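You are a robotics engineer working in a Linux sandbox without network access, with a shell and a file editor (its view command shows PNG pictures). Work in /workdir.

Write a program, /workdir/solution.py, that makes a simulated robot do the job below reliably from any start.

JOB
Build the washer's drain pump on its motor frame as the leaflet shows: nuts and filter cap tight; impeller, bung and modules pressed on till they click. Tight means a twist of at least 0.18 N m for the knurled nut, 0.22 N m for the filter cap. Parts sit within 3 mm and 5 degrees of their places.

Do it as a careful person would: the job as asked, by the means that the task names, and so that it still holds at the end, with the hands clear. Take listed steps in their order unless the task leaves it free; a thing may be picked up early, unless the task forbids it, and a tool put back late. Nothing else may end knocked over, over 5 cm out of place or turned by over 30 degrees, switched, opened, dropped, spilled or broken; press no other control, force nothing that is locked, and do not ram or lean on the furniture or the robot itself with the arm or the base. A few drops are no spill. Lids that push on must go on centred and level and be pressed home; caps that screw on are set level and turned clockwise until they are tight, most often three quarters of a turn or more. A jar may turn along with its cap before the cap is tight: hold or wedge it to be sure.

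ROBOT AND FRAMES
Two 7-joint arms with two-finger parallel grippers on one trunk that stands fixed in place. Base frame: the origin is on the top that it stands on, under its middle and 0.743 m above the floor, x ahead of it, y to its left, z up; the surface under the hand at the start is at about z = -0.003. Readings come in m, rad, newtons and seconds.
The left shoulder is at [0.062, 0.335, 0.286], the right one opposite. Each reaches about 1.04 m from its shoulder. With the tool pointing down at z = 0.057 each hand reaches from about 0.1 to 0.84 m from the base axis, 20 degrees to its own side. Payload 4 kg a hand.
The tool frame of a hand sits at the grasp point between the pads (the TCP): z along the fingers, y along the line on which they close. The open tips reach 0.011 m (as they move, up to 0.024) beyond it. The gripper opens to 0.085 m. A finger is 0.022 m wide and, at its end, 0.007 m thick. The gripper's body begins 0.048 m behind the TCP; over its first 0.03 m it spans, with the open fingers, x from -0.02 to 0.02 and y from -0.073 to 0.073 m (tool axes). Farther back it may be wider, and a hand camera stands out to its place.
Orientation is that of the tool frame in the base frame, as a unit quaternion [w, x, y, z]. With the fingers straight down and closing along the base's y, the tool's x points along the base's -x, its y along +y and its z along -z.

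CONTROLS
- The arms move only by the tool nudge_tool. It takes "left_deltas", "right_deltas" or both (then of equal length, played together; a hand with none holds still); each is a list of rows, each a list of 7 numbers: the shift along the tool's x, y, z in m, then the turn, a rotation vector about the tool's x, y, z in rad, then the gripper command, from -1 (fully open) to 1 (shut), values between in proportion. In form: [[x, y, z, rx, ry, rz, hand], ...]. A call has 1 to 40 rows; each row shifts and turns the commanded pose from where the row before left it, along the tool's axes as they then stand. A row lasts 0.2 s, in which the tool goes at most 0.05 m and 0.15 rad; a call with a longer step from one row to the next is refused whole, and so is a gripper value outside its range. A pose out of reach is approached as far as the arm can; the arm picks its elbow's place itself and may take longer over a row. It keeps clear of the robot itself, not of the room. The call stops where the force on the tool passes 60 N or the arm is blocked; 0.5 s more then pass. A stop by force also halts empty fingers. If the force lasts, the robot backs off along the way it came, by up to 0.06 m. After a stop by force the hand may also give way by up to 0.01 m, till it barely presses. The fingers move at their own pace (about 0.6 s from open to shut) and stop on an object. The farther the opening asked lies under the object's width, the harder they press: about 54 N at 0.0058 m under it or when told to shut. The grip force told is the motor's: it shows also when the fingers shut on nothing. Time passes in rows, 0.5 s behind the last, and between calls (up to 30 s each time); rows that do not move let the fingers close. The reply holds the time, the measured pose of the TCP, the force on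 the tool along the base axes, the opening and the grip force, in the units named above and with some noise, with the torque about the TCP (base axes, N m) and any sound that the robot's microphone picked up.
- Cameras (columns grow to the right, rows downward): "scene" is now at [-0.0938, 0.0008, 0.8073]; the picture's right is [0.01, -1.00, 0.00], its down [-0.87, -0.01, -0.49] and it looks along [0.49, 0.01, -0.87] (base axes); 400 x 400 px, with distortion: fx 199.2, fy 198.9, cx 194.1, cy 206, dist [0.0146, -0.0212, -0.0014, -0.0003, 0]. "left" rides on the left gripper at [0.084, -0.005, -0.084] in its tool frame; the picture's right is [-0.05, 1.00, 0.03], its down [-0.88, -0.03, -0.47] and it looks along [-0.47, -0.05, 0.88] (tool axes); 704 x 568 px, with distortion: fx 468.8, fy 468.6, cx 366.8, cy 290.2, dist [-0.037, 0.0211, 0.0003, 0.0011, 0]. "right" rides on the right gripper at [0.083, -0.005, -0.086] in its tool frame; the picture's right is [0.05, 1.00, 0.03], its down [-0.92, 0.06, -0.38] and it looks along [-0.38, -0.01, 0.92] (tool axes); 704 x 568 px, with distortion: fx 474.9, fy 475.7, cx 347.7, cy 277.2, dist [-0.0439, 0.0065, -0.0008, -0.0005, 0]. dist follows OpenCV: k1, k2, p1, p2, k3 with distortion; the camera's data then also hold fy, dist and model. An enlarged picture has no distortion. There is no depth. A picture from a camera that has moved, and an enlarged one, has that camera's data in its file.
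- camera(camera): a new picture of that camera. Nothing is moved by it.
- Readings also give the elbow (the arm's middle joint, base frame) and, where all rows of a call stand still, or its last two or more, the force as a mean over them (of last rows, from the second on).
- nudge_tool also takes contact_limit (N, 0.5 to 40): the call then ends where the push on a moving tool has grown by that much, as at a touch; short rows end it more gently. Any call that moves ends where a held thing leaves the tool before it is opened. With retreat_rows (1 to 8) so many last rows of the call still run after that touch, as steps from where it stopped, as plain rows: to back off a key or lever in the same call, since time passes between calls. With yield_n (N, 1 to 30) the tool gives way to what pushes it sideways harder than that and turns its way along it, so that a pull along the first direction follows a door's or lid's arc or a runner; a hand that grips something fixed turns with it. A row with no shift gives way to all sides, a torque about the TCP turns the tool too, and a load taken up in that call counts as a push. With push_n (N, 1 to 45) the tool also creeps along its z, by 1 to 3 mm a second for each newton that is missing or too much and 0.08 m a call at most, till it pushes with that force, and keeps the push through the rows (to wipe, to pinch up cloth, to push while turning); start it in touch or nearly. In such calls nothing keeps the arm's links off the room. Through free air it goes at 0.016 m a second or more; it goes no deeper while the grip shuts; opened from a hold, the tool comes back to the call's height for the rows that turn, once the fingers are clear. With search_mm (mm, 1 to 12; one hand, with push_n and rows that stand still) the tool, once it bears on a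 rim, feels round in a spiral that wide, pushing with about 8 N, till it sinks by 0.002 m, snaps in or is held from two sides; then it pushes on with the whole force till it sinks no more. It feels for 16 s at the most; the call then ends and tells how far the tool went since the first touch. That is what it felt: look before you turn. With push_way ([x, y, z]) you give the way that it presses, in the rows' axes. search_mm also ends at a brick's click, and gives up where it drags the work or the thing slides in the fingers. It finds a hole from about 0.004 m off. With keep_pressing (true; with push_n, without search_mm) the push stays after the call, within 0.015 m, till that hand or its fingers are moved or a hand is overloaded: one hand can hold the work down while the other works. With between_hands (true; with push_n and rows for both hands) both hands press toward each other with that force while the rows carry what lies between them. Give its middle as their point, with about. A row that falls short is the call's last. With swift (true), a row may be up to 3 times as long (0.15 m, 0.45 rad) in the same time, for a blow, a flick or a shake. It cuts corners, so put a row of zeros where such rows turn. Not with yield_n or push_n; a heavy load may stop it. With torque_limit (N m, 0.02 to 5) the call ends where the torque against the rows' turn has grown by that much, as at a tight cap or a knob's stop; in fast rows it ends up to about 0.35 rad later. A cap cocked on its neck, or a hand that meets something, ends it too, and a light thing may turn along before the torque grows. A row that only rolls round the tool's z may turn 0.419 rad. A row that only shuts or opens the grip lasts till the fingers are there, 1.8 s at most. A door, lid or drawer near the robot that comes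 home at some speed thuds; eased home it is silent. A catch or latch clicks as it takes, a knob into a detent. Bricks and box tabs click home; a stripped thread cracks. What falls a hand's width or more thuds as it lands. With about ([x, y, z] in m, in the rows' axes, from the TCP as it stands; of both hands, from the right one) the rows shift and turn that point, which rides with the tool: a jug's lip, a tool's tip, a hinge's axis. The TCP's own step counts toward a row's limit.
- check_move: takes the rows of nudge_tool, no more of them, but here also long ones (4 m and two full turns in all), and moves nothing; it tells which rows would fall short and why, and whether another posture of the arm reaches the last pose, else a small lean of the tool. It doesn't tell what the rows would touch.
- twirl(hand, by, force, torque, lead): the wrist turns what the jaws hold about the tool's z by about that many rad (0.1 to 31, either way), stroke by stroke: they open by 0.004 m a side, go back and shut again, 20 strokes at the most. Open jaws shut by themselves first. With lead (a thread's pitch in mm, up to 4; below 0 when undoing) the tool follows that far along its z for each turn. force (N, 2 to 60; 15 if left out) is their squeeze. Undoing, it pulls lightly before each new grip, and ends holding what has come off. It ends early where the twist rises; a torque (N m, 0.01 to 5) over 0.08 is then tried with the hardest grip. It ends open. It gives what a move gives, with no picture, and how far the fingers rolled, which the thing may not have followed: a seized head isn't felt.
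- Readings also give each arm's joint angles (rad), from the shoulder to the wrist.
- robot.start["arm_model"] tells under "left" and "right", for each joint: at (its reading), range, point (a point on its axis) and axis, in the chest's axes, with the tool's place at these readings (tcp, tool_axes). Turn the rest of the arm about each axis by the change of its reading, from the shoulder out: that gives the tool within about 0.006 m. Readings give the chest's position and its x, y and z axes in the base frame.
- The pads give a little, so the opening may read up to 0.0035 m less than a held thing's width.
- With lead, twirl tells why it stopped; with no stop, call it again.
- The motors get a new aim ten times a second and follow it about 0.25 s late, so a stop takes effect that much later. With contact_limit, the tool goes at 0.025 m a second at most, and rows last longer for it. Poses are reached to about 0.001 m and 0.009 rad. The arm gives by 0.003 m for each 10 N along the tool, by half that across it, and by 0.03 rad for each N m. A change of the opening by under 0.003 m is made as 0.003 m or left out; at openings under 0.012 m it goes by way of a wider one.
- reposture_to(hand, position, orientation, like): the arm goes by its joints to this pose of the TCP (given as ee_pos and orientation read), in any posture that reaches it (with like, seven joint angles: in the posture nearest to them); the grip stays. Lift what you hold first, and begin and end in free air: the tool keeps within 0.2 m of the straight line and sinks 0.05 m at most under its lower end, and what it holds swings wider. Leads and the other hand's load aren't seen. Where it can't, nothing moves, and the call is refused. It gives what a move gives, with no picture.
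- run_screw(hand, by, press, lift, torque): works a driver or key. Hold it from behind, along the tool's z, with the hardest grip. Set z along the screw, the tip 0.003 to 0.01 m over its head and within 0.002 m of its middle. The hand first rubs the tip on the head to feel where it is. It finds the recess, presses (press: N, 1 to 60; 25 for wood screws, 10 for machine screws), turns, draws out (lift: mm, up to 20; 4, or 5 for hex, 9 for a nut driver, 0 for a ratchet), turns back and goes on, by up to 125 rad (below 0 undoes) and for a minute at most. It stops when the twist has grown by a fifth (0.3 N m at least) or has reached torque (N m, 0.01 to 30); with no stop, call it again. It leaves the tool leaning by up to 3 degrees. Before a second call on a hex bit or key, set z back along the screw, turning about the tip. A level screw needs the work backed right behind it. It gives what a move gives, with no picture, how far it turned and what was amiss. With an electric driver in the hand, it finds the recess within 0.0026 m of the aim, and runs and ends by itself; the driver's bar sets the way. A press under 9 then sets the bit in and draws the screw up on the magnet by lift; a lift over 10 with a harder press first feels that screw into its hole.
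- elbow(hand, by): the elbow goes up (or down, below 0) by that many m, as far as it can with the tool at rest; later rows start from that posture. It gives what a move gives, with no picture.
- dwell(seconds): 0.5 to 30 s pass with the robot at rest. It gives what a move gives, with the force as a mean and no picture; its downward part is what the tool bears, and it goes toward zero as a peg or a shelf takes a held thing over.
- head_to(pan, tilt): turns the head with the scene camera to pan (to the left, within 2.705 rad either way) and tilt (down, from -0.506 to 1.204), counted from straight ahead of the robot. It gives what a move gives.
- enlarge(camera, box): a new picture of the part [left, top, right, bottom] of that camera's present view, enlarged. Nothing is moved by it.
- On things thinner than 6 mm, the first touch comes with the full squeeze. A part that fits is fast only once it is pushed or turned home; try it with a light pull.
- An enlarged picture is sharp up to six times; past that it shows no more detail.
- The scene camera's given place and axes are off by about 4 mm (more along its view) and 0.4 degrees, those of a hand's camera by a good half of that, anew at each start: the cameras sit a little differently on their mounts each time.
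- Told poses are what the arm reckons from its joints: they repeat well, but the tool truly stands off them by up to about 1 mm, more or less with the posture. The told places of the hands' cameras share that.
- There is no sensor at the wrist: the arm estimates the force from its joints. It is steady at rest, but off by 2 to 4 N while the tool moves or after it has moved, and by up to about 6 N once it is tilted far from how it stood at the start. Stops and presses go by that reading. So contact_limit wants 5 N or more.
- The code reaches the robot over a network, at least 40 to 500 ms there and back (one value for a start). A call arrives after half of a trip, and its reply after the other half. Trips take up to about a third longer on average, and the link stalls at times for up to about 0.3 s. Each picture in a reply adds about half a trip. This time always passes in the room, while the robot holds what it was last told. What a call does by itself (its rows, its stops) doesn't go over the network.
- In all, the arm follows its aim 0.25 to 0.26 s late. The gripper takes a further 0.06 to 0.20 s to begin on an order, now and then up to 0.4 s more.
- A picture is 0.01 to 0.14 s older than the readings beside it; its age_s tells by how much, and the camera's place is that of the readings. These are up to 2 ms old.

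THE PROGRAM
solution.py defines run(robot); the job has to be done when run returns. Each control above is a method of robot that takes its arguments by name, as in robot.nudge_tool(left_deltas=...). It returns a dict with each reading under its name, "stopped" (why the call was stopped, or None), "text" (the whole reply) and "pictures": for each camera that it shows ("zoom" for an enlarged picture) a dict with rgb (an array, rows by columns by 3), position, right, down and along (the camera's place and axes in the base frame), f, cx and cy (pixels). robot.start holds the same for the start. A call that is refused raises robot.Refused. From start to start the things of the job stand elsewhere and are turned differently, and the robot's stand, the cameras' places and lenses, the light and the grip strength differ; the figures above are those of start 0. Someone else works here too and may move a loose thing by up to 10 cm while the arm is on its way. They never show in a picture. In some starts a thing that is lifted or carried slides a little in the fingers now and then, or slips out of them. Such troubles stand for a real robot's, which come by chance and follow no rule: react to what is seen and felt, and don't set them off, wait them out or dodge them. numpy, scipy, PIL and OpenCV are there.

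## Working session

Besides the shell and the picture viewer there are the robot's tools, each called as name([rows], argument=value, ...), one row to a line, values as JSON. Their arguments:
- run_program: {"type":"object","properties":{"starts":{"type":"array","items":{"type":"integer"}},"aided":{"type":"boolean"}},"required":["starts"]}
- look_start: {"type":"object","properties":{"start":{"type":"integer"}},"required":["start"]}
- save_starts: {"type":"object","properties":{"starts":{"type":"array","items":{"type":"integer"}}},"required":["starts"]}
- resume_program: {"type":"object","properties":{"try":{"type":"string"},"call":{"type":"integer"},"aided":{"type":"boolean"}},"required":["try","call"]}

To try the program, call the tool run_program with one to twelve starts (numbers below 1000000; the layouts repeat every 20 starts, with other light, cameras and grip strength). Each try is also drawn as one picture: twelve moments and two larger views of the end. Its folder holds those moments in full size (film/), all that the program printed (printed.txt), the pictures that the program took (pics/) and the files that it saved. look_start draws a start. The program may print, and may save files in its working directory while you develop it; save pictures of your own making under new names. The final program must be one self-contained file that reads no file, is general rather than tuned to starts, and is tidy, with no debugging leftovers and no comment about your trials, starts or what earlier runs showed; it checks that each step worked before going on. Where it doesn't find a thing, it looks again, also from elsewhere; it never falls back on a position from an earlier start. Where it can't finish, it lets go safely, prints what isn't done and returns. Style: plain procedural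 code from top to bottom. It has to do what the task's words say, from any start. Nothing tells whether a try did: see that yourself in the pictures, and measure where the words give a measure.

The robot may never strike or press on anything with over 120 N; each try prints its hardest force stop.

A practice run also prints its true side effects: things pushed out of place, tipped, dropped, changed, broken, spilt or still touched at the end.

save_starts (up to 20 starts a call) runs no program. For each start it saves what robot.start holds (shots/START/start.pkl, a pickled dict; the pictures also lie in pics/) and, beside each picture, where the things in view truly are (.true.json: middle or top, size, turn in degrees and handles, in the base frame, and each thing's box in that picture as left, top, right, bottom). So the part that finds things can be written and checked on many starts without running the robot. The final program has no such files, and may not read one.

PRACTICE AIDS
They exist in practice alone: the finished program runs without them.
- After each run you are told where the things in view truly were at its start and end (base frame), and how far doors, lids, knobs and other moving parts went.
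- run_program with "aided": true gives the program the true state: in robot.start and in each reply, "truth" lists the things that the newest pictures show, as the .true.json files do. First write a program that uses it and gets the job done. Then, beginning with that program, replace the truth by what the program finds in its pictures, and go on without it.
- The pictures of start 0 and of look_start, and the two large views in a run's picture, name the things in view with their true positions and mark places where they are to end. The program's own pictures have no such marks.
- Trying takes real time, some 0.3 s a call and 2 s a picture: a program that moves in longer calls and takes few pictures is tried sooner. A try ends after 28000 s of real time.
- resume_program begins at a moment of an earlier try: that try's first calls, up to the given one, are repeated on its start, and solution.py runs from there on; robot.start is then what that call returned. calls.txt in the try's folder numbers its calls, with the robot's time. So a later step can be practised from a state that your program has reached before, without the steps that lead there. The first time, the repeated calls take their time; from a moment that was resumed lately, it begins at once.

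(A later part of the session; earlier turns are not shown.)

```bash
cd /workdir && cat src/30_fit.py src/35_find.py
```

```text
# ---------------------------------------------------------------- fitting shapes to pictures
# A view holds an undistorted picture, its lens (f, centre) and the camera's pose (eye).

def tones(rgb):
    """Log brightness and two log colour ratios; shade changes only the first of them."""
    red, green, blue = np.moveaxis(np.log(np.asarray(rgb, np.float32) + 20), -1, 0)
    return np.stack([(red + green + blue) / 3, red - green, (red + green) / 2 - blue], -1)


def project(view, points):
    local = apply(inverse(view["eye"]), points)
    return view["centre"] + view["f"] * local[..., :2] / np.maximum(local[..., 2:], 0.01)


def on_level(view, pixels, height):
    """Where the rays through these pixels meet a level plane."""
    flat = (np.asarray(pixels, float) - view["centre"]) / view["f"]
    rays = flat @ view["eye"][:3, :2].T + view["eye"][:3, 2]
    return view["eye"][:3, 3] + rays * (height - view["eye"][2, 3]) / np.minimum(rays[..., 2:], -0.05)


def in_picture(view, pixels, margin=2):
    return ((pixels >= margin) & (pixels < np.array(view["rgb"].shape[1::-1]) - 1 - margin)).all(-1)


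def sample(image, pixels):
    return cv2.remap(image, np.asarray(pixels, np.float32), None, cv2.INTER_LINEAR,
                     borderMode=cv2.BORDER_REPLICATE)


def edges_of(view, shape, covers, spacing):
    """Visible points along a shape's edges, their normals in the picture, and which lie on outlines."""
    eye = view["eye"][:3, 3]
    points, normals, owner = [], [], []
    for index, body in enumerate(shape):
        hull = cv2.convexHull(project(view, body["points"]).astype(np.float32), returnPoints=False)
        runs = [(body["points"][hull[:, 0]], index)]
        runs += [(rim, -1) for rim, side in body["rims"] if side @ unit(eye - rim.mean(0)) > 0.2]
        for run_points, whose in runs:
            closed = np.vstack([run_points, run_points[:1]])
            steps = np.diff(project(view, closed), axis=0)
            way = np.r_[0, np.cumsum(length(steps))]
            count = int(np.clip(way[-1] * length(closed[0] - eye) / view["f"] / spacing, 8, 400))
            stops = np.interp((np.arange(count) + 0.5) / count * way[-1], way, np.arange(len(way)))
            first = np.minimum(stops.astype(int), len(steps) - 1)
            points.append(closed[first] + (stops - first)[:, None] * (closed[first + 1] - closed[first]))
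            normals.append(unit(steps[first][:, ::-1] * [1, -1]))
            owner.append(np.full(count, whose))
    points, normals, owner = np.vstack(points), np.vstack(normals), np.concatenate(owner)
    seen = in_picture(view, project(view, points))
    seen[seen] = ~hidden(points[seen], eye, shape + covers + view["fingers"], owner[seen])
    return points[seen], normals[seen], owner[seen] >= 0


def nearest_edges(view, pixels, normals, reach):
    """Offsets along the normals to the likeliest edges in the picture, and their strengths (0 to 1)."""
    stride = max(1.0, reach / 6)
    offsets = np.arange(-int(2 * reach / stride) - 3, int(2 * reach / stride) + 4) * stride
    line = pixels[:, None] + offsets[:, None] * normals[:, None]
    sideways = (normals[:, ::-1] * [1, -1])[:, None] * stride
    profile = np.mean([sample(view["tones"], line + k * sideways) for k in (-2.4, -1.2, 0, 1.2, 2.4)], 0)
    slope = length((profile[:, 2:] - profile[:, :-2]) * [1, 1.3, 1.3])
    before, middle, after = slope[:, :-2], slope[:, 1:-1], slope[:, 2:]
    strength = middle ** 2 / (middle ** 2 + 0.05 ** 2)
    merit = strength * middle ** 0.3 * np.exp(-0.5 * (offsets[2:-2] / reach) ** 2)
    merit *= (middle >= before) & (middle > after)
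    best = np.arange(len(pixels)), merit.argmax(1)
    shift = 0.5 * (after - before)[best] / np.maximum((2 * middle - before - after)[best], 1e-6)
    return offsets[2:-2][best[1]] + stride * np.clip(shift, -0.5, 0.5), strength[best] * (merit[best] > 0)


def fit(views, shape, start, play, covers=(), reach=2 * MM, axes=np.eye(3)):
    """Refine a shape's pose on the edges in the views. play gives how far it may be off: shifts
    along and turns about the given axes. Returns the pose and the share of its outline that was met."""
    result = start.copy()
    middle = (corners(shape).min(0) + corners(shape).max(0)) / 2
    spacing = max(0.6 * MM, length(corners(shape) - middle).max() / 55)
    play = np.maximum(play, 1e-7)
    both = np.kron(np.eye(2), axes)
    reaches = [r for r in reach * 0.7 ** np.arange(12) if r > 0.2 * MM] + [0.18 * MM] * 2
    support = 0.0
    for reach in reaches:
        centre = apply(result, middle)
        rows = []
        for view in views:
            points, normals, outline = edges_of(view, placed(shape, result), list(covers), spacing)
            if len(points) < 8:
                continue
            local = apply(inverse(view["eye"]), points)
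            pixel = local[:, 2] / view["f"]
            width = max(reach / pixel.mean(), 1.0)
            offset, strength = nearest_edges(view, project(view, points), normals, width)
            way = np.c_[normals, -(normals * local[:, :2]).sum(1) / local[:, 2]] @ view["eye"][:3, :3].T
            rows.append(np.c_[np.c_[way, np.cross(points - centre, way)] @ both, offset * pixel,
                              width * pixel, strength, outline])
        if not rows:
            return start, 0.0
        rows = np.vstack(rows)
        slopes, (offset, width, strength, outline) = rows[:, :6], rows[:, 6:].T
        drift = np.r_[centre - apply(start, middle), turn_vector(result @ inverse(start))] @ both
        step = np.zeros(6)
        for tolerance in (1.5, 0.8, 0.5, 0.5):
            agree = strength / (1 + ((offset - slopes @ step) / (tolerance * width)) ** 2) ** 2
            weights = agree * (0.5 + 0.5 * outline) * spacing / (3 * MM) / (0.05 * MM + 0.25 * width) ** 2
            step = np.linalg.solve(slopes.T @ (weights[:, None] * slopes) + np.diag(play ** -2.0),
                                   slopes.T @ (weights * offset) - drift / play ** 2)
        met = np.abs(offset - slopes @ step) < np.maximum(width, 0.3 * MM)
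        support = (strength * met * outline).sum() / max(outline.sum(), 8)
        step = both @ step
        result = pose(centre + step[:3], turn(step[3:])) @ pose(-centre) @ result
    return result, support


# ---------------------------------------------------------------- finding things on the bench

CORNER = np.array([-0.06, -0.84])
world = dict(level=0.0, scale=0.96, cartons=np.zeros((420, 240), np.float32), frame=pose(-Z), leaflet=[])
parts = []


def shape_of(kind, a=np.eye(4)):
    return placed(SHAPES[kind], a, world["scale"] * MM)


def grid(xs, ys):
    return np.stack(np.meshgrid(xs, ys), -1)


def against_bench(view):
    """Hue, colour strength and brightness of each pixel, taken against the bench top round it."""
    height, width = view["rgb"].shape[:2]
    small = view["tones"][4::8, 4::8]
    spots = on_level(view, grid(range(4, width, 8), range(4, height, 8)), world["level"])
    inside = 0.02 + ((np.abs(spots[..., 0] - 0.35) < 0.33) & (np.abs(spots[..., 1]) < 0.5))
    inside = inside * (small[..., 0] > np.percentile(small[..., 0], 70) - 0.7)
    tint = np.array([0.03, 0.1])
    for spread in (0.15, 0.1, 0.07, 0.05, 0.04):
        weights = inside * np.exp(-0.5 * (length(small[..., 1:] - tint) / spread) ** 2) + 1e-9
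        tint = np.average(small[..., 1:].reshape(-1, 2), 0, weights.ravel())
    light = np.median(small[..., 0][weights > 0.3 * weights.max()])
    blur = min(0.07 * view["f"] / 8 / np.median(length(spots - view["eye"][:3, 3])), 40)
    for _ in range(3):
        share = weights * np.exp(-0.5 * ((small[..., 0] - light) / 0.2) ** 2) + 1e-9
        light = cv2.GaussianBlur(share * small[..., 0], (0, 0), blur) / cv2.GaussianBlur(share, (0, 0), blur)
    colour = view["tones"][..., 1:] - np.float32(tint)
    return np.dstack([np.degrees(np.arctan2(colour[..., 1], colour[..., 0])) % 360, length(colour),
                      view["tones"][..., 0] - cv2.resize(np.float32(light), (width, height))])


def painted(view, paints):
    """How well each pixel agrees with one of these paints (0 to 1)."""
    if "colours" not in view:
        view["colours"] = against_bench(view)
        detail = length(view["tones"] - cv2.GaussianBlur(view["tones"], (0, 0), 1.5))
        view["detail"] = np.uint8(255 * np.clip(cv2.blur(detail, (5, 5)) / 0.02 - 0.4, 0, 1))
    if paints not in view:
        ranges = np.float32([PAINTS[name] for name in paints.split()])
        inside = [(np.minimum(view["colours"] - low, high - view["colours"]) / np.float32([10, 0.1, 0.16])).min(-1)
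                  for low, high in ranges.transpose(0, 2, 1)]
        view[paints] = np.uint8(255 * np.clip(0.5 + np.max(inside, 0), 0, 1))
    return view[paints] / np.float32(255)


def covered(view, pixels, shape, distance=2.0):
    """Which pixels show the shape within that distance of the camera."""
    eye = view["eye"][:3, 3]
    rays = unit((pixels - view["centre"]) / view["f"] @ view["eye"][:3, :2].T + view["eye"][:3, 2])
    return hidden(eye + distance * rays, eye, shape)


def distinct(found, distance, angle):
    """The (pose, score) entries, best first, without those that lie near a better one."""
    kept = []
    for where, score in sorted(found, key=lambda entry: -entry[1])[:30]:
        if not any(np.less(gap(where, better), (distance, angle)).all() for better, _ in kept):
            kept.append((where, score))
    return kept


def match(view, shape, poses, spread, paints, covers):
    """The poses, each shifted on the bench by up to spread to where its edges fit best; best first."""
    size = length(np.ptp(corners(shape), axis=0))
    middle = apply(poses[0], corners(shape).mean(0))
    pixel = length(middle - view["eye"][:3, 3]) / view["f"]
    step = max(1.0, min(size / 30, 0.001 + size / 80) / pixel)
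    slack = int(spread / pixel / step) + 1
    half = int(1.1 * size / pixel / step) + slack
    origin = project(view, middle) - half * step
    window = origin + step * grid(range(2 * half + 1), range(2 * half + 1))
    patch = sample(cv2.blur(view["tones"], (int(step) | 1,) * 2), window) * np.float32([1, 1.3, 1.3])
    slope_y, slope_x = np.gradient(patch, axis=(0, 1))
    field = ((slope_x + 1j * slope_y) ** 2).sum(-1)
    field *= 1 / (np.abs(field) + 0.3 * ndimage.maximum_filter(np.abs(field), 5) + 0.025 ** 2)
    if paints:
        field *= 0.4 + 0.6 * ndimage.maximum_filter(sample(painted(view, paints), window), 5)
    shifts = grid(range(-slack, slack + 1), range(-slack, slack + 1)).reshape(-1, 2)
    found = []
    for guess in poses:
        points, normals, outline = edges_of(view, placed(shape, guess), covers, 2 * pixel * step)
        cells = np.clip(np.int32((project(view, points) - origin) / step + 0.5), slack, 2 * half - slack)
        weights = (0.3 + 0.7 * outline) * (normals[:, 0] - 1j * normals[:, 1]) ** 2
        scores = (field.ravel()[(shifts[:, None] + cells) @ [1, 2 * half + 1]] @ weights).real
        place = on_level(view, project(view, middle) + step * shifts[scores.argmax()], middle[2])
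        found.append((pose(place - middle) @ guess, scores.max() / (np.abs(weights).sum() + 8)))
    return distinct(found, 9, 0.4)


def paint_share(view, shape, paints, covers):
    """How much better the paints fill the shape's outline than its surroundings, and how much of it shows."""
    outline = project(view, corners(shape))
    low, high = outline.min(0) - 0.15 * np.ptp(outline, axis=0), outline.max(0) + 0.15 * np.ptp(outline, axis=0)
    pixels = grid(*np.linspace(low, high, 28).T).reshape(-1, 2)
    inside = covered(view, pixels, shape)
    seen = in_picture(view, pixels) & ~covered(view, pixels, covers + view["fingers"],
                                               length(corners(shape).mean(0) - view["eye"][:3, 3]))
    values = sample(painted(view, paints), pixels[None])[0]
    shares = [(values * part).sum() / (part.sum() + 3) for part in (seen & inside, seen & ~inside)]
    return shares[0] - 0.7 * shares[1], (seen & inside).sum() / (inside.sum() + 1)


def resting(kind, place, down, yaw):
    """The pose of a part that lies on the bench with this direction of its own down, its middle over the place."""
    axis = np.cross(down, -Z) if abs(down[2]) < 0.99 else X
    axes = turn(yaw * Z) @ turn(unit(axis) * np.arccos(-unit(down)[2]))
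    points = corners(shape_of(kind))
    middle = axes @ (points[:, 2].max() / 2 * Z)
    return pose([*(place - middle)[:2], world["level"] - (points @ axes[2]).min()], axes)


def stances(kind, place, downs):
    """Poses in which a part may lie at the place."""
    step = np.clip(0.016 / np.ptp(corners(shape_of(kind))), 0.1, 0.27)
    return [resting(kind, place, down, yaw) for down in downs
            for yaw in np.arange(0, 2 * np.pi * (KINDS[kind]["period"] if abs(down[2]) > 0.99 else 1) + 0.01, step)]


def locate(view, kind, poses, spread, covers=()):
    """The pose near one of the given ones at which the view shows the part best, and a score (0 to 1)."""
    shape, paints, plain, covers = shape_of(kind), KINDS[kind]["paints"], KINDS[kind]["plain"], list(covers)
    size = length(np.ptp(corners(shape), axis=0))
    lift, tilt = (6 * MM, 0.1) if kind == "plate" else (0.3 * MM, 0.003)
    best = poses[0], 0.0
    for guess, _ in match(view, shape, poses, spread, plain < 0.5 and paints, covers)[:2]:
        found, support = fit([view], shape, guess, [5 * MM, 5 * MM, lift, tilt, tilt, 0.15], covers, MM + size / 50)
        share, seen = paint_share(view, placed(shape, found), paints, covers)
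        score = support * np.clip(plain + 1.7 * share, 0, 1) * min(1, 2 * seen)
        if score > best[1]:
            best = found, score
    return best


def silhouette(view, shape, margin):
    """Which pixels lie within the outlines of the shape's solids or that many pixels off them."""
    mask = np.zeros(view["rgb"].shape[:2], np.uint8)
    for body in shape:
        cv2.fillConvexPoly(mask, cv2.convexHull(np.int32(project(view, body["points"]))), 1)
    return cv2.dilate(mask, np.ones((2 * margin + 1,) * 2)) > 0


def seen_from_above(views, paints, height, covers):
    """Spots of a level 4 mm grid over the bench, and the paint that each view shows there (NaN if it does not)."""
    spots = CORNER + 4 * MM * (grid(range(240), range(420)) + 0.25)
    spots = np.dstack([spots, np.full(spots.shape[:2], world["level"] + height)])
    layers = []
    for view in views:
        image = np.where(silhouette(view, covers, 3) | silhouette(view, view["fingers"], 10),
                         np.float32(np.nan), painted(view, paints))
        pixels = project(view, spots)
        layers.append(np.where(in_picture(view, pixels), sample(image, pixels), np.nan))
    return spots, np.array(layers)


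def likely_places(views, kind, covers, count):
    """Places where the views show a patch of the part's paint and size; likeliest first."""
    width, height = KINDS[kind]["patch"]
    paint = 0
    for paints, weight in ((KINDS[kind]["paints"], 1), ("detail", KINDS[kind]["plain"] ** 2)):
        spots, layers = seen_from_above(views, paints, height * MM, covers)
        paint += weight * np.nansum(layers, 0) / (np.isfinite(layers).sum(0) + 0.5)
    paint *= world["cartons"] < 0.04
    merit = ndimage.gaussian_filter(paint, width / 12) - ndimage.gaussian_filter(paint, width / 4)
    peaks = (merit == ndimage.maximum_filter(merit, width // 4 | 1)) & (merit > 0.03)
    peaks &= (np.abs(spots[..., 0] - 0.41) < 0.41) & (np.abs(spots[..., 1]) < 0.66)
    return spots[peaks][np.argsort(-merit[peaks])[:count]]


def clarity(view, place, covers):
    """How well a view shows what lies round a place."""
    points = place + circle(0.025, 0, 8)
    seen = in_picture(view, project(view, points)) & ~hidden(points, view["eye"][:3, 3], covers + view["fingers"])
    return seen.mean() ** 2 * view["f"] / length(place - view["eye"][:3, 3])


def search(views, kind, downs, covers, count):
    """Up to count poses at which the views agree on such a part, with their scores; best first."""
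    found = []
    for place in likely_places(views, kind, covers, 12):
        if sum(score > 0.7 for _, score in distinct(found, 0.012, 9)) >= count:
            break
        best = sorted(views, key=lambda view: -clarity(view, place, covers))[:3]
        spread = 0.006 + min(0.25 * np.ptp(corners(shape_of(kind))), 0.03)
        sightings = [locate(view, kind, stances(kind, place, downs), spread, covers) for view in best[:2]]
        where, score = max(sightings, key=lambda entry: entry[1])
        if score > 0.3:
            scores = sorted(locate(view, kind, [where], 3 * MM, covers)[1] for view in best)
            found.append((where, (scores[-1] + scores[-min(2, len(scores))]) / 2))
    return distinct(found, 0.012, 9)
```

```bash
cd /workdir && cat src/37_map.py src/40_motion.py src/50_look.py
```

```text
# ---------------------------------------------------------------- what is in the way
# The bench is mapped as heights over its top, on a grid of 2 mm.

CELL = 2 * MM
MARGINS = np.array([0, 2, 4, 6, 10, 16, 22]) * MM


def rise_across(views, points):
    """How much the brightness rises from column to column of a grid of points, over all rows and views."""
    rises = []
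    for view in views:
        pixels = project(view, points)
        light = sample(np.where(silhouette(view, view["fingers"], 10), np.float32(np.nan), view["tones"][..., 0]), pixels)
        light = np.where(in_picture(view, pixels), light, np.nan)
        rises.append(np.tanh(ndimage.correlate1d(light, [-0.5] * 5 + [0] + [0.5] * 5)))
    return np.nansum(rises, (0, 1)) / (np.isfinite(rises).sum((0, 1)) + 5)


def find_leaflet(views):
    """The shape of the leaflet's board, which leans back behind the frame."""
    backs, sides = np.arange(0.07, 0.22, 0.002), np.arange(-0.34, 0.34, 0.002)
    strip = backs[:, None] * Y + np.linspace(-0.12, 0.12, 25)[:, None, None] * X
    turns = [world["frame"] @ spin(angle * Z) for angle in np.arange(-0.2, 0.2, 0.015)]
    rises = np.array([rise_across(views, apply(turned, strip + 2 * MM * Z)) for turned in turns])
    foot = turns[rises.max(1).argmax()] @ pose(backs[rises.max(0).argmax()] * Y)
    rises = rise_across(views, apply(foot @ spin(SLOPE * X), sides[:, None] * X + np.linspace(0.01, 0.2, 30)[:, None, None] * Y))
    widths = sides - sides[:, None]
    merits = (rises[:, None] - rises) * (np.abs(widths - 0.41) < 0.04)
    left, right = sides[merits.max(1).argmax()], sides[merits.max(0).argmax()]
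    return placed(SHAPES["leaflet"], foot @ pose((left + right) / 2 * X), (right - left) / 424)


def carton_heights(views, paints, covers):
    """Heights of the cartons: they stand as high as all views show card, or labels within card."""
    for view in views:
        card = cv2.morphologyEx(np.uint8(painted(view, paints) > 0.5), cv2.MORPH_OPEN, np.ones((3, 3)))
        regions, _ = ndimage.label(~(cv2.dilate(card, np.ones((5, 5))) > 0) & ~silhouette(view, view["fingers"], 8))
        view["carton"] = cv2.erode(np.uint8(255 * ((np.bincount(regions.ravel()) < 28000)[regions] | (regions == 0))),
                                   np.ones((5, 5)))
    standing, heights = True, np.float32(0)
    for height in np.arange(0.003, 0.23, 0.015):
        _, layers = seen_from_above(views, "carton", height, covers)
        standing = standing & ~(layers < 0.5).any(0) & (layers > 0.5).any(0)
        heights = heights + np.float32(0.015) * standing
    heights = cv2.morphologyEx(heights, cv2.MORPH_CLOSE, np.ones((5, 5)))
    cores = cv2.morphologyEx(np.uint8(heights > 0.04), cv2.MORPH_OPEN, np.ones((9, 9)))
    return cv2.dilate(heights, np.ones((5, 5))) * (heights > 0) * cv2.dilate(cores, np.ones((9, 9)))


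def wood_heights(views, covers):
    """Heights of the flat wooden things on the bench."""
    _, layers = seen_from_above(views, "wood", 0.011, covers)
    regions, _ = ndimage.label(np.nansum(layers, 0) > 0.5 * (np.isfinite(layers).sum(0) + 0.5))
    return np.float32(0.012) * ((np.bincount(regions.ravel()) > 12)[regions] & (regions > 0))


def height_map(shape):
    """The heights of cartons and wood with the solids of a shape added."""
    heights = cv2.resize(world["cartons"], None, fx=2, fy=2, interpolation=cv2.INTER_NEAREST)
    for body in shape:
        outline = cv2.convexHull(np.int32((body["points"][:, :2] - CORNER) / CELL + 0.5))
        cells = cv2.findNonZero(cv2.fillConvexPoly(np.zeros(heights.shape, np.uint8), outline, 1))
        if cells is not None:
            (columns, rows), roof = cells[:, 0].T, body["planes"][body["planes"][:, 2] > 0.1]
            tops = (-((CORNER + CELL * cells[:, 0]) @ roof[:, :2].T + roof[:, 3]) / roof[:, 2]).min(1)
            heights[rows, columns] = np.maximum(heights[rows, columns], tops - world["level"])
    return heights


def things(without=None):
    """The shapes of the frame, the leaflet and every part whose place is known, but for one."""
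    known = [part for part in parts if part is not without and part["pose"] is not None]
    return sum((shape_of(part["kind"], part["pose"]) for part in known),
               shape_of("frame", world["frame"]) + world["leaflet"])


def obstacles(without=None):
    """Height maps of the robot's own stands and all things but one, widened by each of the margins."""
    stands = sum((disc(75, 0, 330, at=place[:2] / MM) for place in (shoulder("left"), shoulder("right"), -0.03 * X)), [])
    heights = height_map(things(without) + placed(stands, np.eye(4), MM))
    return np.array([cv2.dilate(heights, cv2.getStructuringElement(cv2.MORPH_ELLIPSE, (2 * cells + 1,) * 2))
                     for cells in np.int32(np.round(MARGINS / CELL))])


def depths_in(maps, points):
    """How far the points lie under the surface of each height map."""
    columns, rows = np.clip(np.int32((points[:, :2] - CORNER) / CELL + 0.5), 0, np.array(maps.shape[:-3:-1]) - 1).T
    return maps[..., rows, columns] + world["level"] - points[:, 2]


def skin(shape, spacing):
    """Points all over the surface of a shape."""
    points = []
    for body in shape:
        spans = [np.linspace(low, high, int((high - low) / spacing) + 2)
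                 for low, high in zip(body["points"].min(0), body["points"].max(0))]
        lattice = np.stack(np.meshgrid(*spans), -1).reshape(-1, 3)
        outside = (lattice @ body["planes"][:, :3].T + body["planes"][:, 3]).max(1)
        points += [lattice[(outside < 0.5 * MM) & (outside > -0.7 * spacing)],
                   body["points"][::1 + len(body["points"]) // 70]]
    return np.vstack(points)


def hand_points(hand, opening):
    return np.vstack([skin(finger_shape(opening), 7 * MM), skin(wrist_shape(arms[hand]["mount"]), 16 * MM)])


def crowding(maps, target, points):
    """How near these points of the tool come to anything at the target: 0 if well clear, from 1 on in touch."""
    wanted = np.interp(-points[:, 2], [0, 0.09], [0.007, 0.026])
    depths = depths_in(maps, apply(target, points))
    near = depths + np.minimum(MARGINS[:, None], wanted - 0.007) > 0
    return (near * np.clip(1 - MARGINS[:, None] / wanted, 0, 1) ** 2).max() + max(depths[0].max(), 0) / 0.01


# ---------------------------------------------------------------- moving the arms

OPEN = 0.085
STRETCH = 0.716
WRIST = -0.31 * Z
DOWN = pose(axes=np.diag([-1.0, 1.0, -1.0]))
state = {}
arms = {}


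class Trouble(Exception):
    """A step did not go as intended."""


def call(control, **arguments):
    try:
        reply = getattr(state["robot"], control)(**arguments)
    except state["robot"].Refused as refusal:
        raise Trouble(f"{control} was refused: {refusal}") from None
    state["last"] = reply
    if "time_s" in reply:
        state["reply"] = reply
    return reply


def reading(hand, name):
    return np.array(state["reply"][f"{hand}_{name}"], float)


def tool(hand):
    return pose(reading(hand, "ee_pos"), Rotation.from_quat(np.roll(reading(hand, "orientation"), -1)).as_matrix())


def downward(place, yaw=0.0, lean=0.0):
    """A tool pose that points down, its camera looking towards yaw; lean tips the camera's side up."""
    return pose(place, turn(yaw * Z)) @ DOWN @ spin(lean * Y)


def other(hand):
    return HANDS[hand == "left"]


def shoulder(hand):
    return apply(state["chest"], arms[hand]["model"]["point"][1])


def heading_of(hand, place):
    return np.arctan2(*(place - shoulder(hand))[1::-1])


def forward(hand, joints):
    """The tool's pose at these joint angles, and a point on and the direction of each joint's axis."""
    model = arms[hand]["model"]
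    chain, points, axes = state["chest"], [], []
    for point, axis, angle in zip(model["point"], model["axis"], joints - model["at"]):
        points.append(apply(chain, point))
        axes.append(chain[:3, :3] @ axis)
        rotation = turn(axis * angle)
        chain = chain @ pose(point - rotation @ point, rotation)
    return chain @ pose(model["tcp"], model["tool_axes"].T), np.array(points), np.array(axes)


def posture(hand, target, margin=0.1):
    """Joint angles, elbow up, that reach the target clear of the joints' ends; None if there are none."""
    model = arms[hand]["model"]
    wrist = apply(inverse(state["chest"]) @ target, WRIST) - model["point"][1]
    if not 0.24 < length(wrist) < STRETCH - 0.1 * margin:
        return None
    heading = np.arctan2(wrist[1], wrist[0]) * model["axis"][0, 2]
    joints = np.array([heading, 0.5, 0, 1.6, 0, 1.04, 0])
    joints[6] = yaw_of(inverse(forward(hand, joints)[0]) @ target) * np.sign(model["axis"][6] @ model["tool_axes"][2])
    for _ in range(25):
        now, points, axes = forward(hand, joints)
        miss = np.r_[target[:3, 3] - now[:3, 3], 0.3 * cv2.Rodrigues(target[:3, :3] @ now[:3, :3].T)[0][:, 0]]
        if length(miss) < 0.2 * MM:
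            joints = wrap(joints)
            slack = np.minimum(joints - model["range"][:, 0], model["range"][:, 1] - joints)
            return joints if (slack > margin * np.array([1, 1, 1, 0.3, 1, 1, 3])).all() else None
        slopes = np.vstack([np.cross(axes, now[:3, 3] - points).T, 0.3 * axes.T]) * [1, 1, 0, 1, 1, 1, 1]
        step = slopes.T @ np.linalg.solve(slopes @ slopes.T + 1e-5 * np.eye(6), miss)
        joints = joints + step * min(1, 0.5 / np.abs(step).max())
    return None


def line(start, end, stride=0.045, swing=0.14):
    """Poses from just after start to end, in even steps."""
    rotation = turn_vector(inverse(start) @ end)
    count = int(max(length(end[:3, 3] - start[:3, 3]) / stride, length(rotation) / swing)) + 1
    return [pose(start[:3, 3] + share * (end[:3, 3] - start[:3, 3]), start[:3, :3] @ turn(share * rotation))
            for share in np.arange(1, count + 1) / count]


def rows_for(hand, poses):
    steps = [inverse(before) @ after for before, after in zip([tool(hand)] + poses, poses)]
    return [np.r_[step[:3, 3], turn_vector(step), 1 - 2 * arms[hand]["opening"] / OPEN].tolist() for step in steps]


def follow(hand, poses, opening=None, **options):
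    """Send the tool from where it stands through these poses, one row each. Returns the reply."""
    if opening is not None:
        arms[hand]["opening"] = float(np.clip(opening, 0, OPEN))
    rows = rows_for(hand, poses)
    for first in range(0, len(rows), 40):
        reply = call("nudge_tool", **{f"{hand}_deltas": rows[first:first + 40]}, **options)
        if reply["stopped"]:
            break
    return reply


def move(hand, target, opening=None, stride=0.045, **options):
    return follow(hand, line(tool(hand), target, stride), opening, **options)


def cruise(hand, poses, opening=None):
    """Follow poses on which nothing should stop the hand."""
    stopped = follow(hand, poses, opening)["stopped"]
    if stopped:
        raise Trouble(stopped)


def grip(hand, opening):
    follow(hand, [tool(hand)], opening)
    return float(reading(hand, "grip_width"))


def swing_path(hand, target, goal):
    """Poses from the tool to the target round the shoulder, turning the wrist the way its joint allows."""
    start, now = tool(hand), reading(hand, "joint angles")
    ends = np.array([start[:3, 3], target[:3, 3]]) - shoulder(hand)
    radii, headings = length(ends[:, :2]), np.arctan2(ends[:, 1], ends[:, 0])
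    sweep = length([radii.max() * (headings[1] - headings[0]), radii[1] - radii[0], ends[1, 2] - ends[0, 2]])
    between = [forward(hand, now + share * (goal - now))[0] for share in np.linspace(0, 1, 13)]
    count = int(max(sweep / 0.04, sum(gap(a, b)[1] for a, b in zip(between, between[1:])) / 0.13)) + 1
    path = []
    for share in np.arange(1, count) / count:
        radius, heading, height = (np.interp(share, [0, 1], v) for v in (radii, headings, ends[:, 2]))
        path.append(pose(shoulder(hand) + [radius * np.cos(heading), radius * np.sin(heading), height],
                         forward(hand, now + share * (goal - now))[0][:3, :3]))
    return [start] + path + [target]


def within_reach(hand, target):
    """The target, drawn in towards the shoulder if the arm is too short for it."""
    wrist = apply(target, WRIST) - shoulder(hand)
    excess = length(wrist[:2]) - np.sqrt(max((STRETCH - 0.006) ** 2 - wrist[2] ** 2, 0.04))
    return pose(-max(excess, 0) * unit(wrist * [1, 1, 0])) @ target


def draped(hand, path, points):
    """The path lifted into one arc on which these points of the tool clear all that is on the bench."""
    roof = np.maximum(obstacles()[-1], 0.06) + 0.018
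    lifts = [max(0, depths_in(roof, apply(step, points)).max()) for step in path]
    heights = np.array([step[2, 3] for step in path]) + lifts
    heights = np.maximum(heights, ndimage.maximum_filter1d(heights * (np.array(lifts) > 0), 3))
    heights = np.minimum(np.maximum.accumulate(heights), np.maximum.accumulate(heights[::-1])[::-1])
    return [within_reach(hand, raised(step, height - step[2, 3])) for step, height in zip(path, heights)]


def travel(hand, target, opening=None):
    """Take the hand and its load up, across and down to the target."""
    goal = posture(hand, target, 0)
    if goal is None:
        raise Trouble(f"the {hand} arm does not reach")
    widths = [float(reading(hand, "grip_width"))] + ([] if opening is None else [opening])
    points, hold = [hand_points(hand, width) for width in widths], arms[hand]["hold"]
    if hold:
        points.append(apply(hold["pose"], skin(shape_of(hold["part"]["kind"]), 0.008)) + 0.005 * Z)
    arc = draped(hand, swing_path(hand, target, goal), np.vstack(points))
    if gap(tool(hand), arc[0])[0] > 0.008:
        cruise(hand, line(tool(hand), arc[0]))
    path = [step for before, after in zip([tool(hand)] + arc[1:], arc[1:]) for step in line(before, after, 0.049, 0.148)]
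    samples = path[::-1][::1 + len(path) // 40][::-1]
    if "every row is in reach" in call("check_move", **{f"{hand}_deltas": rows_for(hand, samples)})["text"]:
        cruise(hand, path + path[-1:], opening)
    else:
        note("check_move", state["last"]["text"][:300])
    if np.greater(gap(tool(hand), arc[-1]), (0.012, 0.06)).any():
        note("reposture", hand, gap(tool(hand), arc[-1]))
        top = max(max(step[2, 3] for step in arc), world["level"] + 0.3)
        move(hand, within_reach(hand, raised(tool(hand), top - tool(hand)[2, 3])), opening)
        above = within_reach(hand, raised(target, top - target[2, 3]))
        call("reposture_to", hand=hand, position=above[:3, 3].tolist(), like=goal.tolist(),
             orientation=np.roll(Rotation.from_matrix(above[:3, :3]).as_quat(), 1).tolist())
    cruise(hand, line(tool(hand), target, 0.03) + [target])
    if np.greater(gap(tool(hand), target), (0.006, 0.05)).any():
        raise Trouble(f"the {hand} hand did not get to its place")


# ---------------------------------------------------------------- looking

def camera_pose(picture):
    axes = np.array([picture["right"], picture["down"], picture["along"]]).T
    return pose(picture["position"], Rotation.from_matrix(axes).as_matrix())


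def lens(camera):
    """What a camera would see now, without taking a picture."""
    picture = state["cameras"][camera]
    eye = tool(camera) @ arms[camera]["mount"] @ arms[camera]["trim"] if camera in HANDS else camera_pose(picture)
    return dict(rgb=picture["rgb"], f=picture["f"], centre=np.array([picture["cx"], picture["cy"]]), eye=eye)


def look(camera, points=None, margin=0.0):
    """Take a view: the whole field, or enlarged to hold these points and a margin round them."""
    whole = lens(camera)
    size = np.array(whole["rgb"].shape[1::-1], float)
    middle, share = size / 2, 1.0
    if points is not None:
        pixels = np.clip(project(whole, points), 0, size)
        border = margin * whole["f"] / length(points - whole["eye"][:3, 3]).min()
        share = np.clip(((np.ptp(pixels, axis=0) + 2 * border) / size).max(), 1 / 6, 1)
        middle = np.clip((pixels.min(0) + pixels.max(0)) / 2, share * size / 2, size - share * size / 2)
    box = np.clip(np.r_[middle - share * size / 2, middle + share * size / 2], 0, np.r_[size, size])
    picture = call("enlarge", camera=camera, box=box.tolist())["pictures"]["zoom"]
    view = dict(rgb=picture["rgb"], tones=cv2.GaussianBlur(tones(picture["rgb"]), (0, 0), 0.8), f=picture["f"],
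                centre=np.array([picture["cx"], picture["cy"]]), eye=camera_pose(picture), fingers=[])
    if camera in HANDS:
        view["hand"] = camera
        view["tool"] = view["eye"] @ inverse(arms[camera]["mount"])
        view["eye"] = view["eye"] @ arms[camera]["trim"]
        view["fingers"] = placed(finger_shape(float(reading(camera, "grip_width"))), view["tool"])
    return view


def eye_on(hand, point, distance, yaw, lean):
    """The tool pose at which the hand's camera has the point in clear view at that distance."""
    eye = downward((0, 0, 0), yaw, lean) @ arms[hand]["mount"]
    return downward(point - apply(eye, distance * unit(Z - 0.1 * Y)), yaw, lean)


def wake(robot):
    """Take over the readings that the robot starts with."""
    start = robot.start
    state.update(robot=robot, reply=start, cameras=dict(start["pictures"]),
                 chest=pose(start["chest position"], Rotation.from_matrix(np.transpose(start["chest axes"])).as_matrix()))
    for camera in HANDS + ("scene",):
        if camera not in state["cameras"]:
            state["cameras"][camera] = call("camera", camera=camera)["pictures"][camera]
    for hand in HANDS:
        model = {name: np.array(value, float) for name, value in start["arm_model"][hand].items()}
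        model.update(axis=unit(model["axis"]), tool_axes=Rotation.from_matrix(model["tool_axes"]).as_matrix())
        arms[hand] = dict(model=model, opening=OPEN, trim=np.eye(4), hold=None,
                          mount=inverse(tool(hand)) @ camera_pose(state["cameras"][hand]))
```

```bash
cd /workdir && cat src/60_survey.py src/70_plan.py
```

```text
# ---------------------------------------------------------------- getting to know the bench

def outward(hand):
    return 1 if hand == "left" else -1


def lookout(hand, x, y):
    """A pose high over the bench from which the hand's camera looks straight down on its own side."""
    return downward((x, outward(hand) * (y + 0.04), 0.35), outward(hand) * np.pi / 2, 0.4)


def park(hand):
    if gap(tool(hand), lookout(hand, 0.26, 0.55))[0] > 0.03:
        travel(hand, lookout(hand, 0.26, 0.55), OPEN)


def frame_views(hand):
    """Views of the frame from far and near and from several sides."""
    frame, views = world["frame"], []
    for distance, aside in ((0.42, 2.9), (0.42, 0.4), (0.24, 0.4), (0.24, 2.3), (0.24, 1.2)):
        yaw = heading_of(hand, frame[:3, 3]) + outward(hand) * aside
        options = [eye_on(hand, apply(frame, 0.03 * Z), nearer * distance, yaw - outward(hand) * back * aside, lean)
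                   for lean in (0, -0.25, 0.25) for nearer in (1, 0.9) for back in (0, 0.2, 0.4)]
        options = [option for option in options if option[2, 3] > 0.14 and posture(hand, option) is not None]
        if options:
            travel(hand, options[0], OPEN)
            call("dwell", seconds=0.5)
            views.append(look(hand, corners(shape_of("frame", frame)), 0.025))
    return views


def calibrate(hand, views):
    """Find how the hand's camera truly sits, the frame's pose and the kit's scale from views of the frame."""
    arm, frame, sightings = arms[hand], world["frame"], []
    for view in views:
        where, _ = locate(view, "frame", [frame @ spin(a * Z) for a in (-0.06, -0.03, 0, 0.03, 0.06)], 0.03)
        for reach in (6 * MM, 3 * MM):
            where, support = fit([view], shape_of("frame"), where, [0.02] * 3 + [0.02] * 3, reach=reach)
        if support > 0.55:
            sightings.append((view["tool"] @ arm["mount"], inverse(view["eye"]) @ where))
    if len(sightings) < 3:
        raise Trouble(f"the {hand} camera does not make out the frame")

    def misfit(x):
        errors = [inverse(pose(x[6:9], turn(x[9:12]) @ turn(yaw_of(frame) * Z))) @ eye @ pose(x[:3], turn(x[3:6]))
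                  @ pose(seen[:3, 3] * (1 + x[12]), seen[:3, :3]) for eye, seen in sightings]
        return np.r_[np.ravel([np.r_[error[:3, 3] / (0.25 * MM), turn_vector(error) / 0.002] for error in errors]),
                     x[:3] / (3 * MM), x[3:6] / 0.005, x[9:11] / 0.002, x[12] / 0.05]

    x = least_squares(misfit, np.r_[np.zeros(6), frame[:3, 3], np.zeros(4)], x_scale=MM, loss="soft_l1", f_scale=2).x
    arm["trim"] = pose(x[:3], turn(x[3:6]))
    world.update(frame=pose(x[6:9], turn((yaw_of(frame) + x[11]) * Z)), level=x[8], scale=world["scale"] * (1 + x[12]))


def touch_core(hand):
    """Correct the camera's height on the hand by a light touch on the frame's core."""
    frame = world["frame"]
    spot = apply(frame, world["scale"] * MM * np.array([0, -20, 24])) + tip_reach(0) * Z
    touching = downward(spot, yaw_of(frame) + np.pi / 2)
    if posture(hand, raised(touching, 0.1)) is None:
        return
    travel(hand, raised(touching, 0.1), 0)
    move(hand, raised(touching, 0.02), stride=0.03)
    touched = move(hand, raised(touching, -0.014), stride=3 * MM, contact_limit=6)["stopped"]
    error = tool(hand)[2, 3] - spot[2]
    move(hand, raised(touching, 0.1))
    if touched and abs(error) < 0.012:
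        arms[hand]["trim"] = pose(-error * arms[hand]["mount"][2, :3]) @ arms[hand]["trim"]
        world.update(frame=raised(frame, error), level=world["level"] + error)


def sweep(hand):
    """Views that cover the hand's side of the bench."""
    views = []
    for x, y in ((0.56, 0.06), (0.24, 0.06), (0.26, 0.3), (0.56, 0.3), (0.54, 0.5), (0.26, 0.55)):
        travel(hand, lookout(hand, x, y), OPEN)
        views.append(look(hand))
    return views


def find_parts(views, kinds):
    """Give a place to each part of these kinds that has none and that the views show."""
    for kind in kinds:
        for downs in (KINDS[kind]["downs"][:1], KINDS[kind]["downs"]):
            missing = [part for part in parts if part["kind"] == kind and part["pose"] is None]
            if missing:
                for part, (where, score) in zip(missing, search(views, kind, downs, things(), len(missing))):
                    if score > 0.45:
                        part["pose"] = where
                    note("found", kind, where[:3, 3], score)


def survey():
    """Find the frame, calibrate both hands on it, and map the bench with the parts on it."""
    world["cartons"][:] = 0.26
    park("right")
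    views = sweep("left") + sweep("right")
    world["cartons"][:] = 0
    frames = search(views, "frame", [-Z], [], 1)
    if not frames or frames[0][1] < 0.3:
        raise Trouble("the motor frame was not found")
    world["frame"] = frames[0][0]
    for hand in HANDS[::-1]:
        world["leaflet"] = find_leaflet(views)
        world["cartons"] = carton_heights(views, "card", things())
        park(other(hand))
        calibrate(hand, frame_views(hand))
        touch_core(hand)
        arms[hand]["frame"] = world["frame"]
        note(hand, world["frame"][:3, 3] / MM, world["scale"])
        for view in views:
            view["eye"] = view["tool"] @ arms[view["hand"]]["mount"] @ arms[view["hand"]]["trim"]
    world["leaflet"] = find_leaflet(views)
    find_parts(views, list(KINDS)[1:])
    world["cartons"] = np.maximum(carton_heights(views, "card white", things()), wood_heights(views, things()))


# ---------------------------------------------------------------- choosing a grasp
# A grasp is the tool's pose in the part's frame. The jaws always close across the part's axis.

# Per kind, in mm: the width between the jaws, the height of the grip's middle, how far the tips
# pass it, and the height under which they must not go.
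GRIPS = {
    "rotor": (23, 19, 8, 3), "coil": (28, 15, 8, 2), "plate": (38.8, 15, 5, 10), "gasket": (56, 4, 2.5, 1.5),
    "seal": (22, 7, 2, 5), "impeller": (31, 7, 4, 2), "housing": (52, 52, 8, 44), "buffer": (18, 4.5, 2.5, 2),
    "nut": (26, 11, 2, 3), "filter": (37.6, 41, 3, 38), "cap": (59, 20, 6, 5), "capacitor": (22, 17, 4, 2),
    "cut-out": (22, 17, 4, 2), "bung": (16, 12, 5, 2),
}
LEANS = sorted(np.radians(range(-170, 181, 10)), key=abs)
HOVER = 0.06


def width_of(kind):
    return GRIPS[kind][0] * world["scale"] * MM


def grasp_for(kind, start, azimuth, lean):
    """The grasp from this side and at this lean, drawn back so that no corner of a pad goes too low."""
    width, middle, beyond, lowest = np.array(GRIPS[kind]) * world["scale"] * MM
    tips = start @ downward(middle * Z, azimuth, lean) @ pose(beyond * Z)
    floor = max(apply(start, lowest * Z)[2] if start[2, 2] > 0.9 else -1, world["level"] + 1.5 * MM)
    slope, lack = tips[2, 0], max(0, floor - tips[2, 3] + 0.011 * abs(tips[2, 0]))
    slide = min(0.005, lack / (abs(slope) + 1e-6), 0.015 * abs(slope))
    back = (lack - slide * abs(slope)) / max(-tips[2, 2], 0.3) + tip_reach(width)
    return inverse(start) @ tips @ pose((np.sign(slope) * slide, 0, -back))


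def effort(hand, target, maps, points):
    """How awkward it is for the hand to work at the target; from 1 on it cannot."""
    cost = crowding(maps, target, points) if target[2, 2] < -0.45 else np.inf
    joints = posture(hand, target) if cost < 2 else None
    if joints is None or posture(hand, raised(target, HOVER), 0.02) is None:
        return np.inf
    stretch = length(apply(target, WRIST) - shoulder(hand))
    return (cost + 0.1 * (1 + target[2, 2]) + 0.002 * joints[6] ** 2
            + np.interp(stretch, [0.24, 0.33, 0.64, 0.71], [0.15, 0, 0, 0.05]))


def best_move(kind, start, goal, maps, limit, barred=()):
    """The easiest way to take a part from one pose to another in one grasp, or None."""
    turns = {0: 1, 1 / 4: 6, 1 / 2: 12, 1: 24}[KINDS[kind]["period"]]
    sides = {"coil": range(0, 24, 6), "impeller": range(0, 24, 6), "capacitor": (6, 18), "cut-out": (6, 18)}
    points = {hand: hand_points(hand, width_of(kind) + 0.008) for hand in HANDS}
    best = None
    for lean in LEANS:
        for hand in HANDS:
            takes = {side: start @ downward(0, side * np.pi / 12, lean) for side in sides.get(kind, range(24))}
            takes = [side for side, take in takes.items() if take[2, 2] < -0.45 and abs(take[2, 1]) < 0.22
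                     and not any(hand == whose and gap(take, tried)[1] < 0.5 for whose, tried in barred)]
            penalty = 0.1 * abs(lean) + 0.5 * lean ** 2 if start[2, 2] > 0.9 else 0.0
            if not takes or penalty >= limit:
                continue
            grasp = spin(-takes[0] * np.pi / 12 * Z) @ grasp_for(kind, start, takes[0] * np.pi / 12, lean)
            grasps = [spin(side * np.pi / 12 * Z) @ grasp for side in range(24)]
            picks = {side: effort(hand, start @ grasps[side], maps, points[hand]) for side in takes}
            for side in range(24):
                cost, take = min([(picks[take] + penalty, take) for take in takes if (side - take) % turns == 0],
                                 default=(np.inf, 0))
                cost += effort(hand, goal @ grasps[side], maps, points[hand]) if cost < limit else 0
                if cost < limit:
                    best = dict(cost=cost, hand=hand, grasp=grasps[take], goal=goal @ spin((side - take) * np.pi / 12 * Z))
                    limit = cost
    return best


def free_spots(maps):
    """Roomy places on the bench that both arms reach."""
    room = cv2.distanceTransform(np.uint8(maps[0] <= 0), cv2.DIST_L2, 5) * CELL
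    spots = CORNER + CELL * grid(range(room.shape[1]), range(room.shape[0]))
    merit = np.minimum(room, 0.1) - 0.2 * np.maximum(length(spots - [0.3, 0]), 0.06) - 9 * (np.abs(spots[..., 0] - 0.35) > 0.2)
    chosen = []
    for _ in range(3):
        chosen.append(spots.reshape(-1, 2)[merit.argmax()])
        merit[length(spots - chosen[-1]) < 0.1] = -9
    return [np.r_[spot, world["level"]] for spot in chosen]


def is_free(kind, rest, maps):
    return depths_in(maps[3], apply(raised(rest, MM), skin(shape_of(kind), 0.006))).max() < 0


def plan(part, seat, barred=()):
    """A move that takes the part to its seat or else to a place on the bench from which it gets there."""
    kind, start, maps = part["kind"], part["pose"], obstacles(part)
    best = best_move(kind, start, seat, maps, 3.0, barred)
    limit = best["cost"] - 0.35 if best else 3.0
    down = -start[2, :3] if abs(start[2, 2]) < 0.5 else Y
    downs = [-Z] if start[2, 2] > 0.5 else [-Z, unit(down * [1, 1, 0])]
    for spot in free_spots(maps) if limit > 0 else []:
        for rest in [resting(kind, spot, down, yaw) for down in downs for yaw in np.arange(6) * np.pi / 3]:
            first = is_free(kind, rest, maps) and best_move(kind, start, rest, maps, limit, barred)
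            second = first and best_move(kind, rest, seat, maps, limit - first["cost"])
            if second:
                best, limit = dict(first, halfway=True), first["cost"] + second["cost"] - 0.05
    if best is None:
        raise Trouble(f"neither hand gets at the {kind}")
    return best
```

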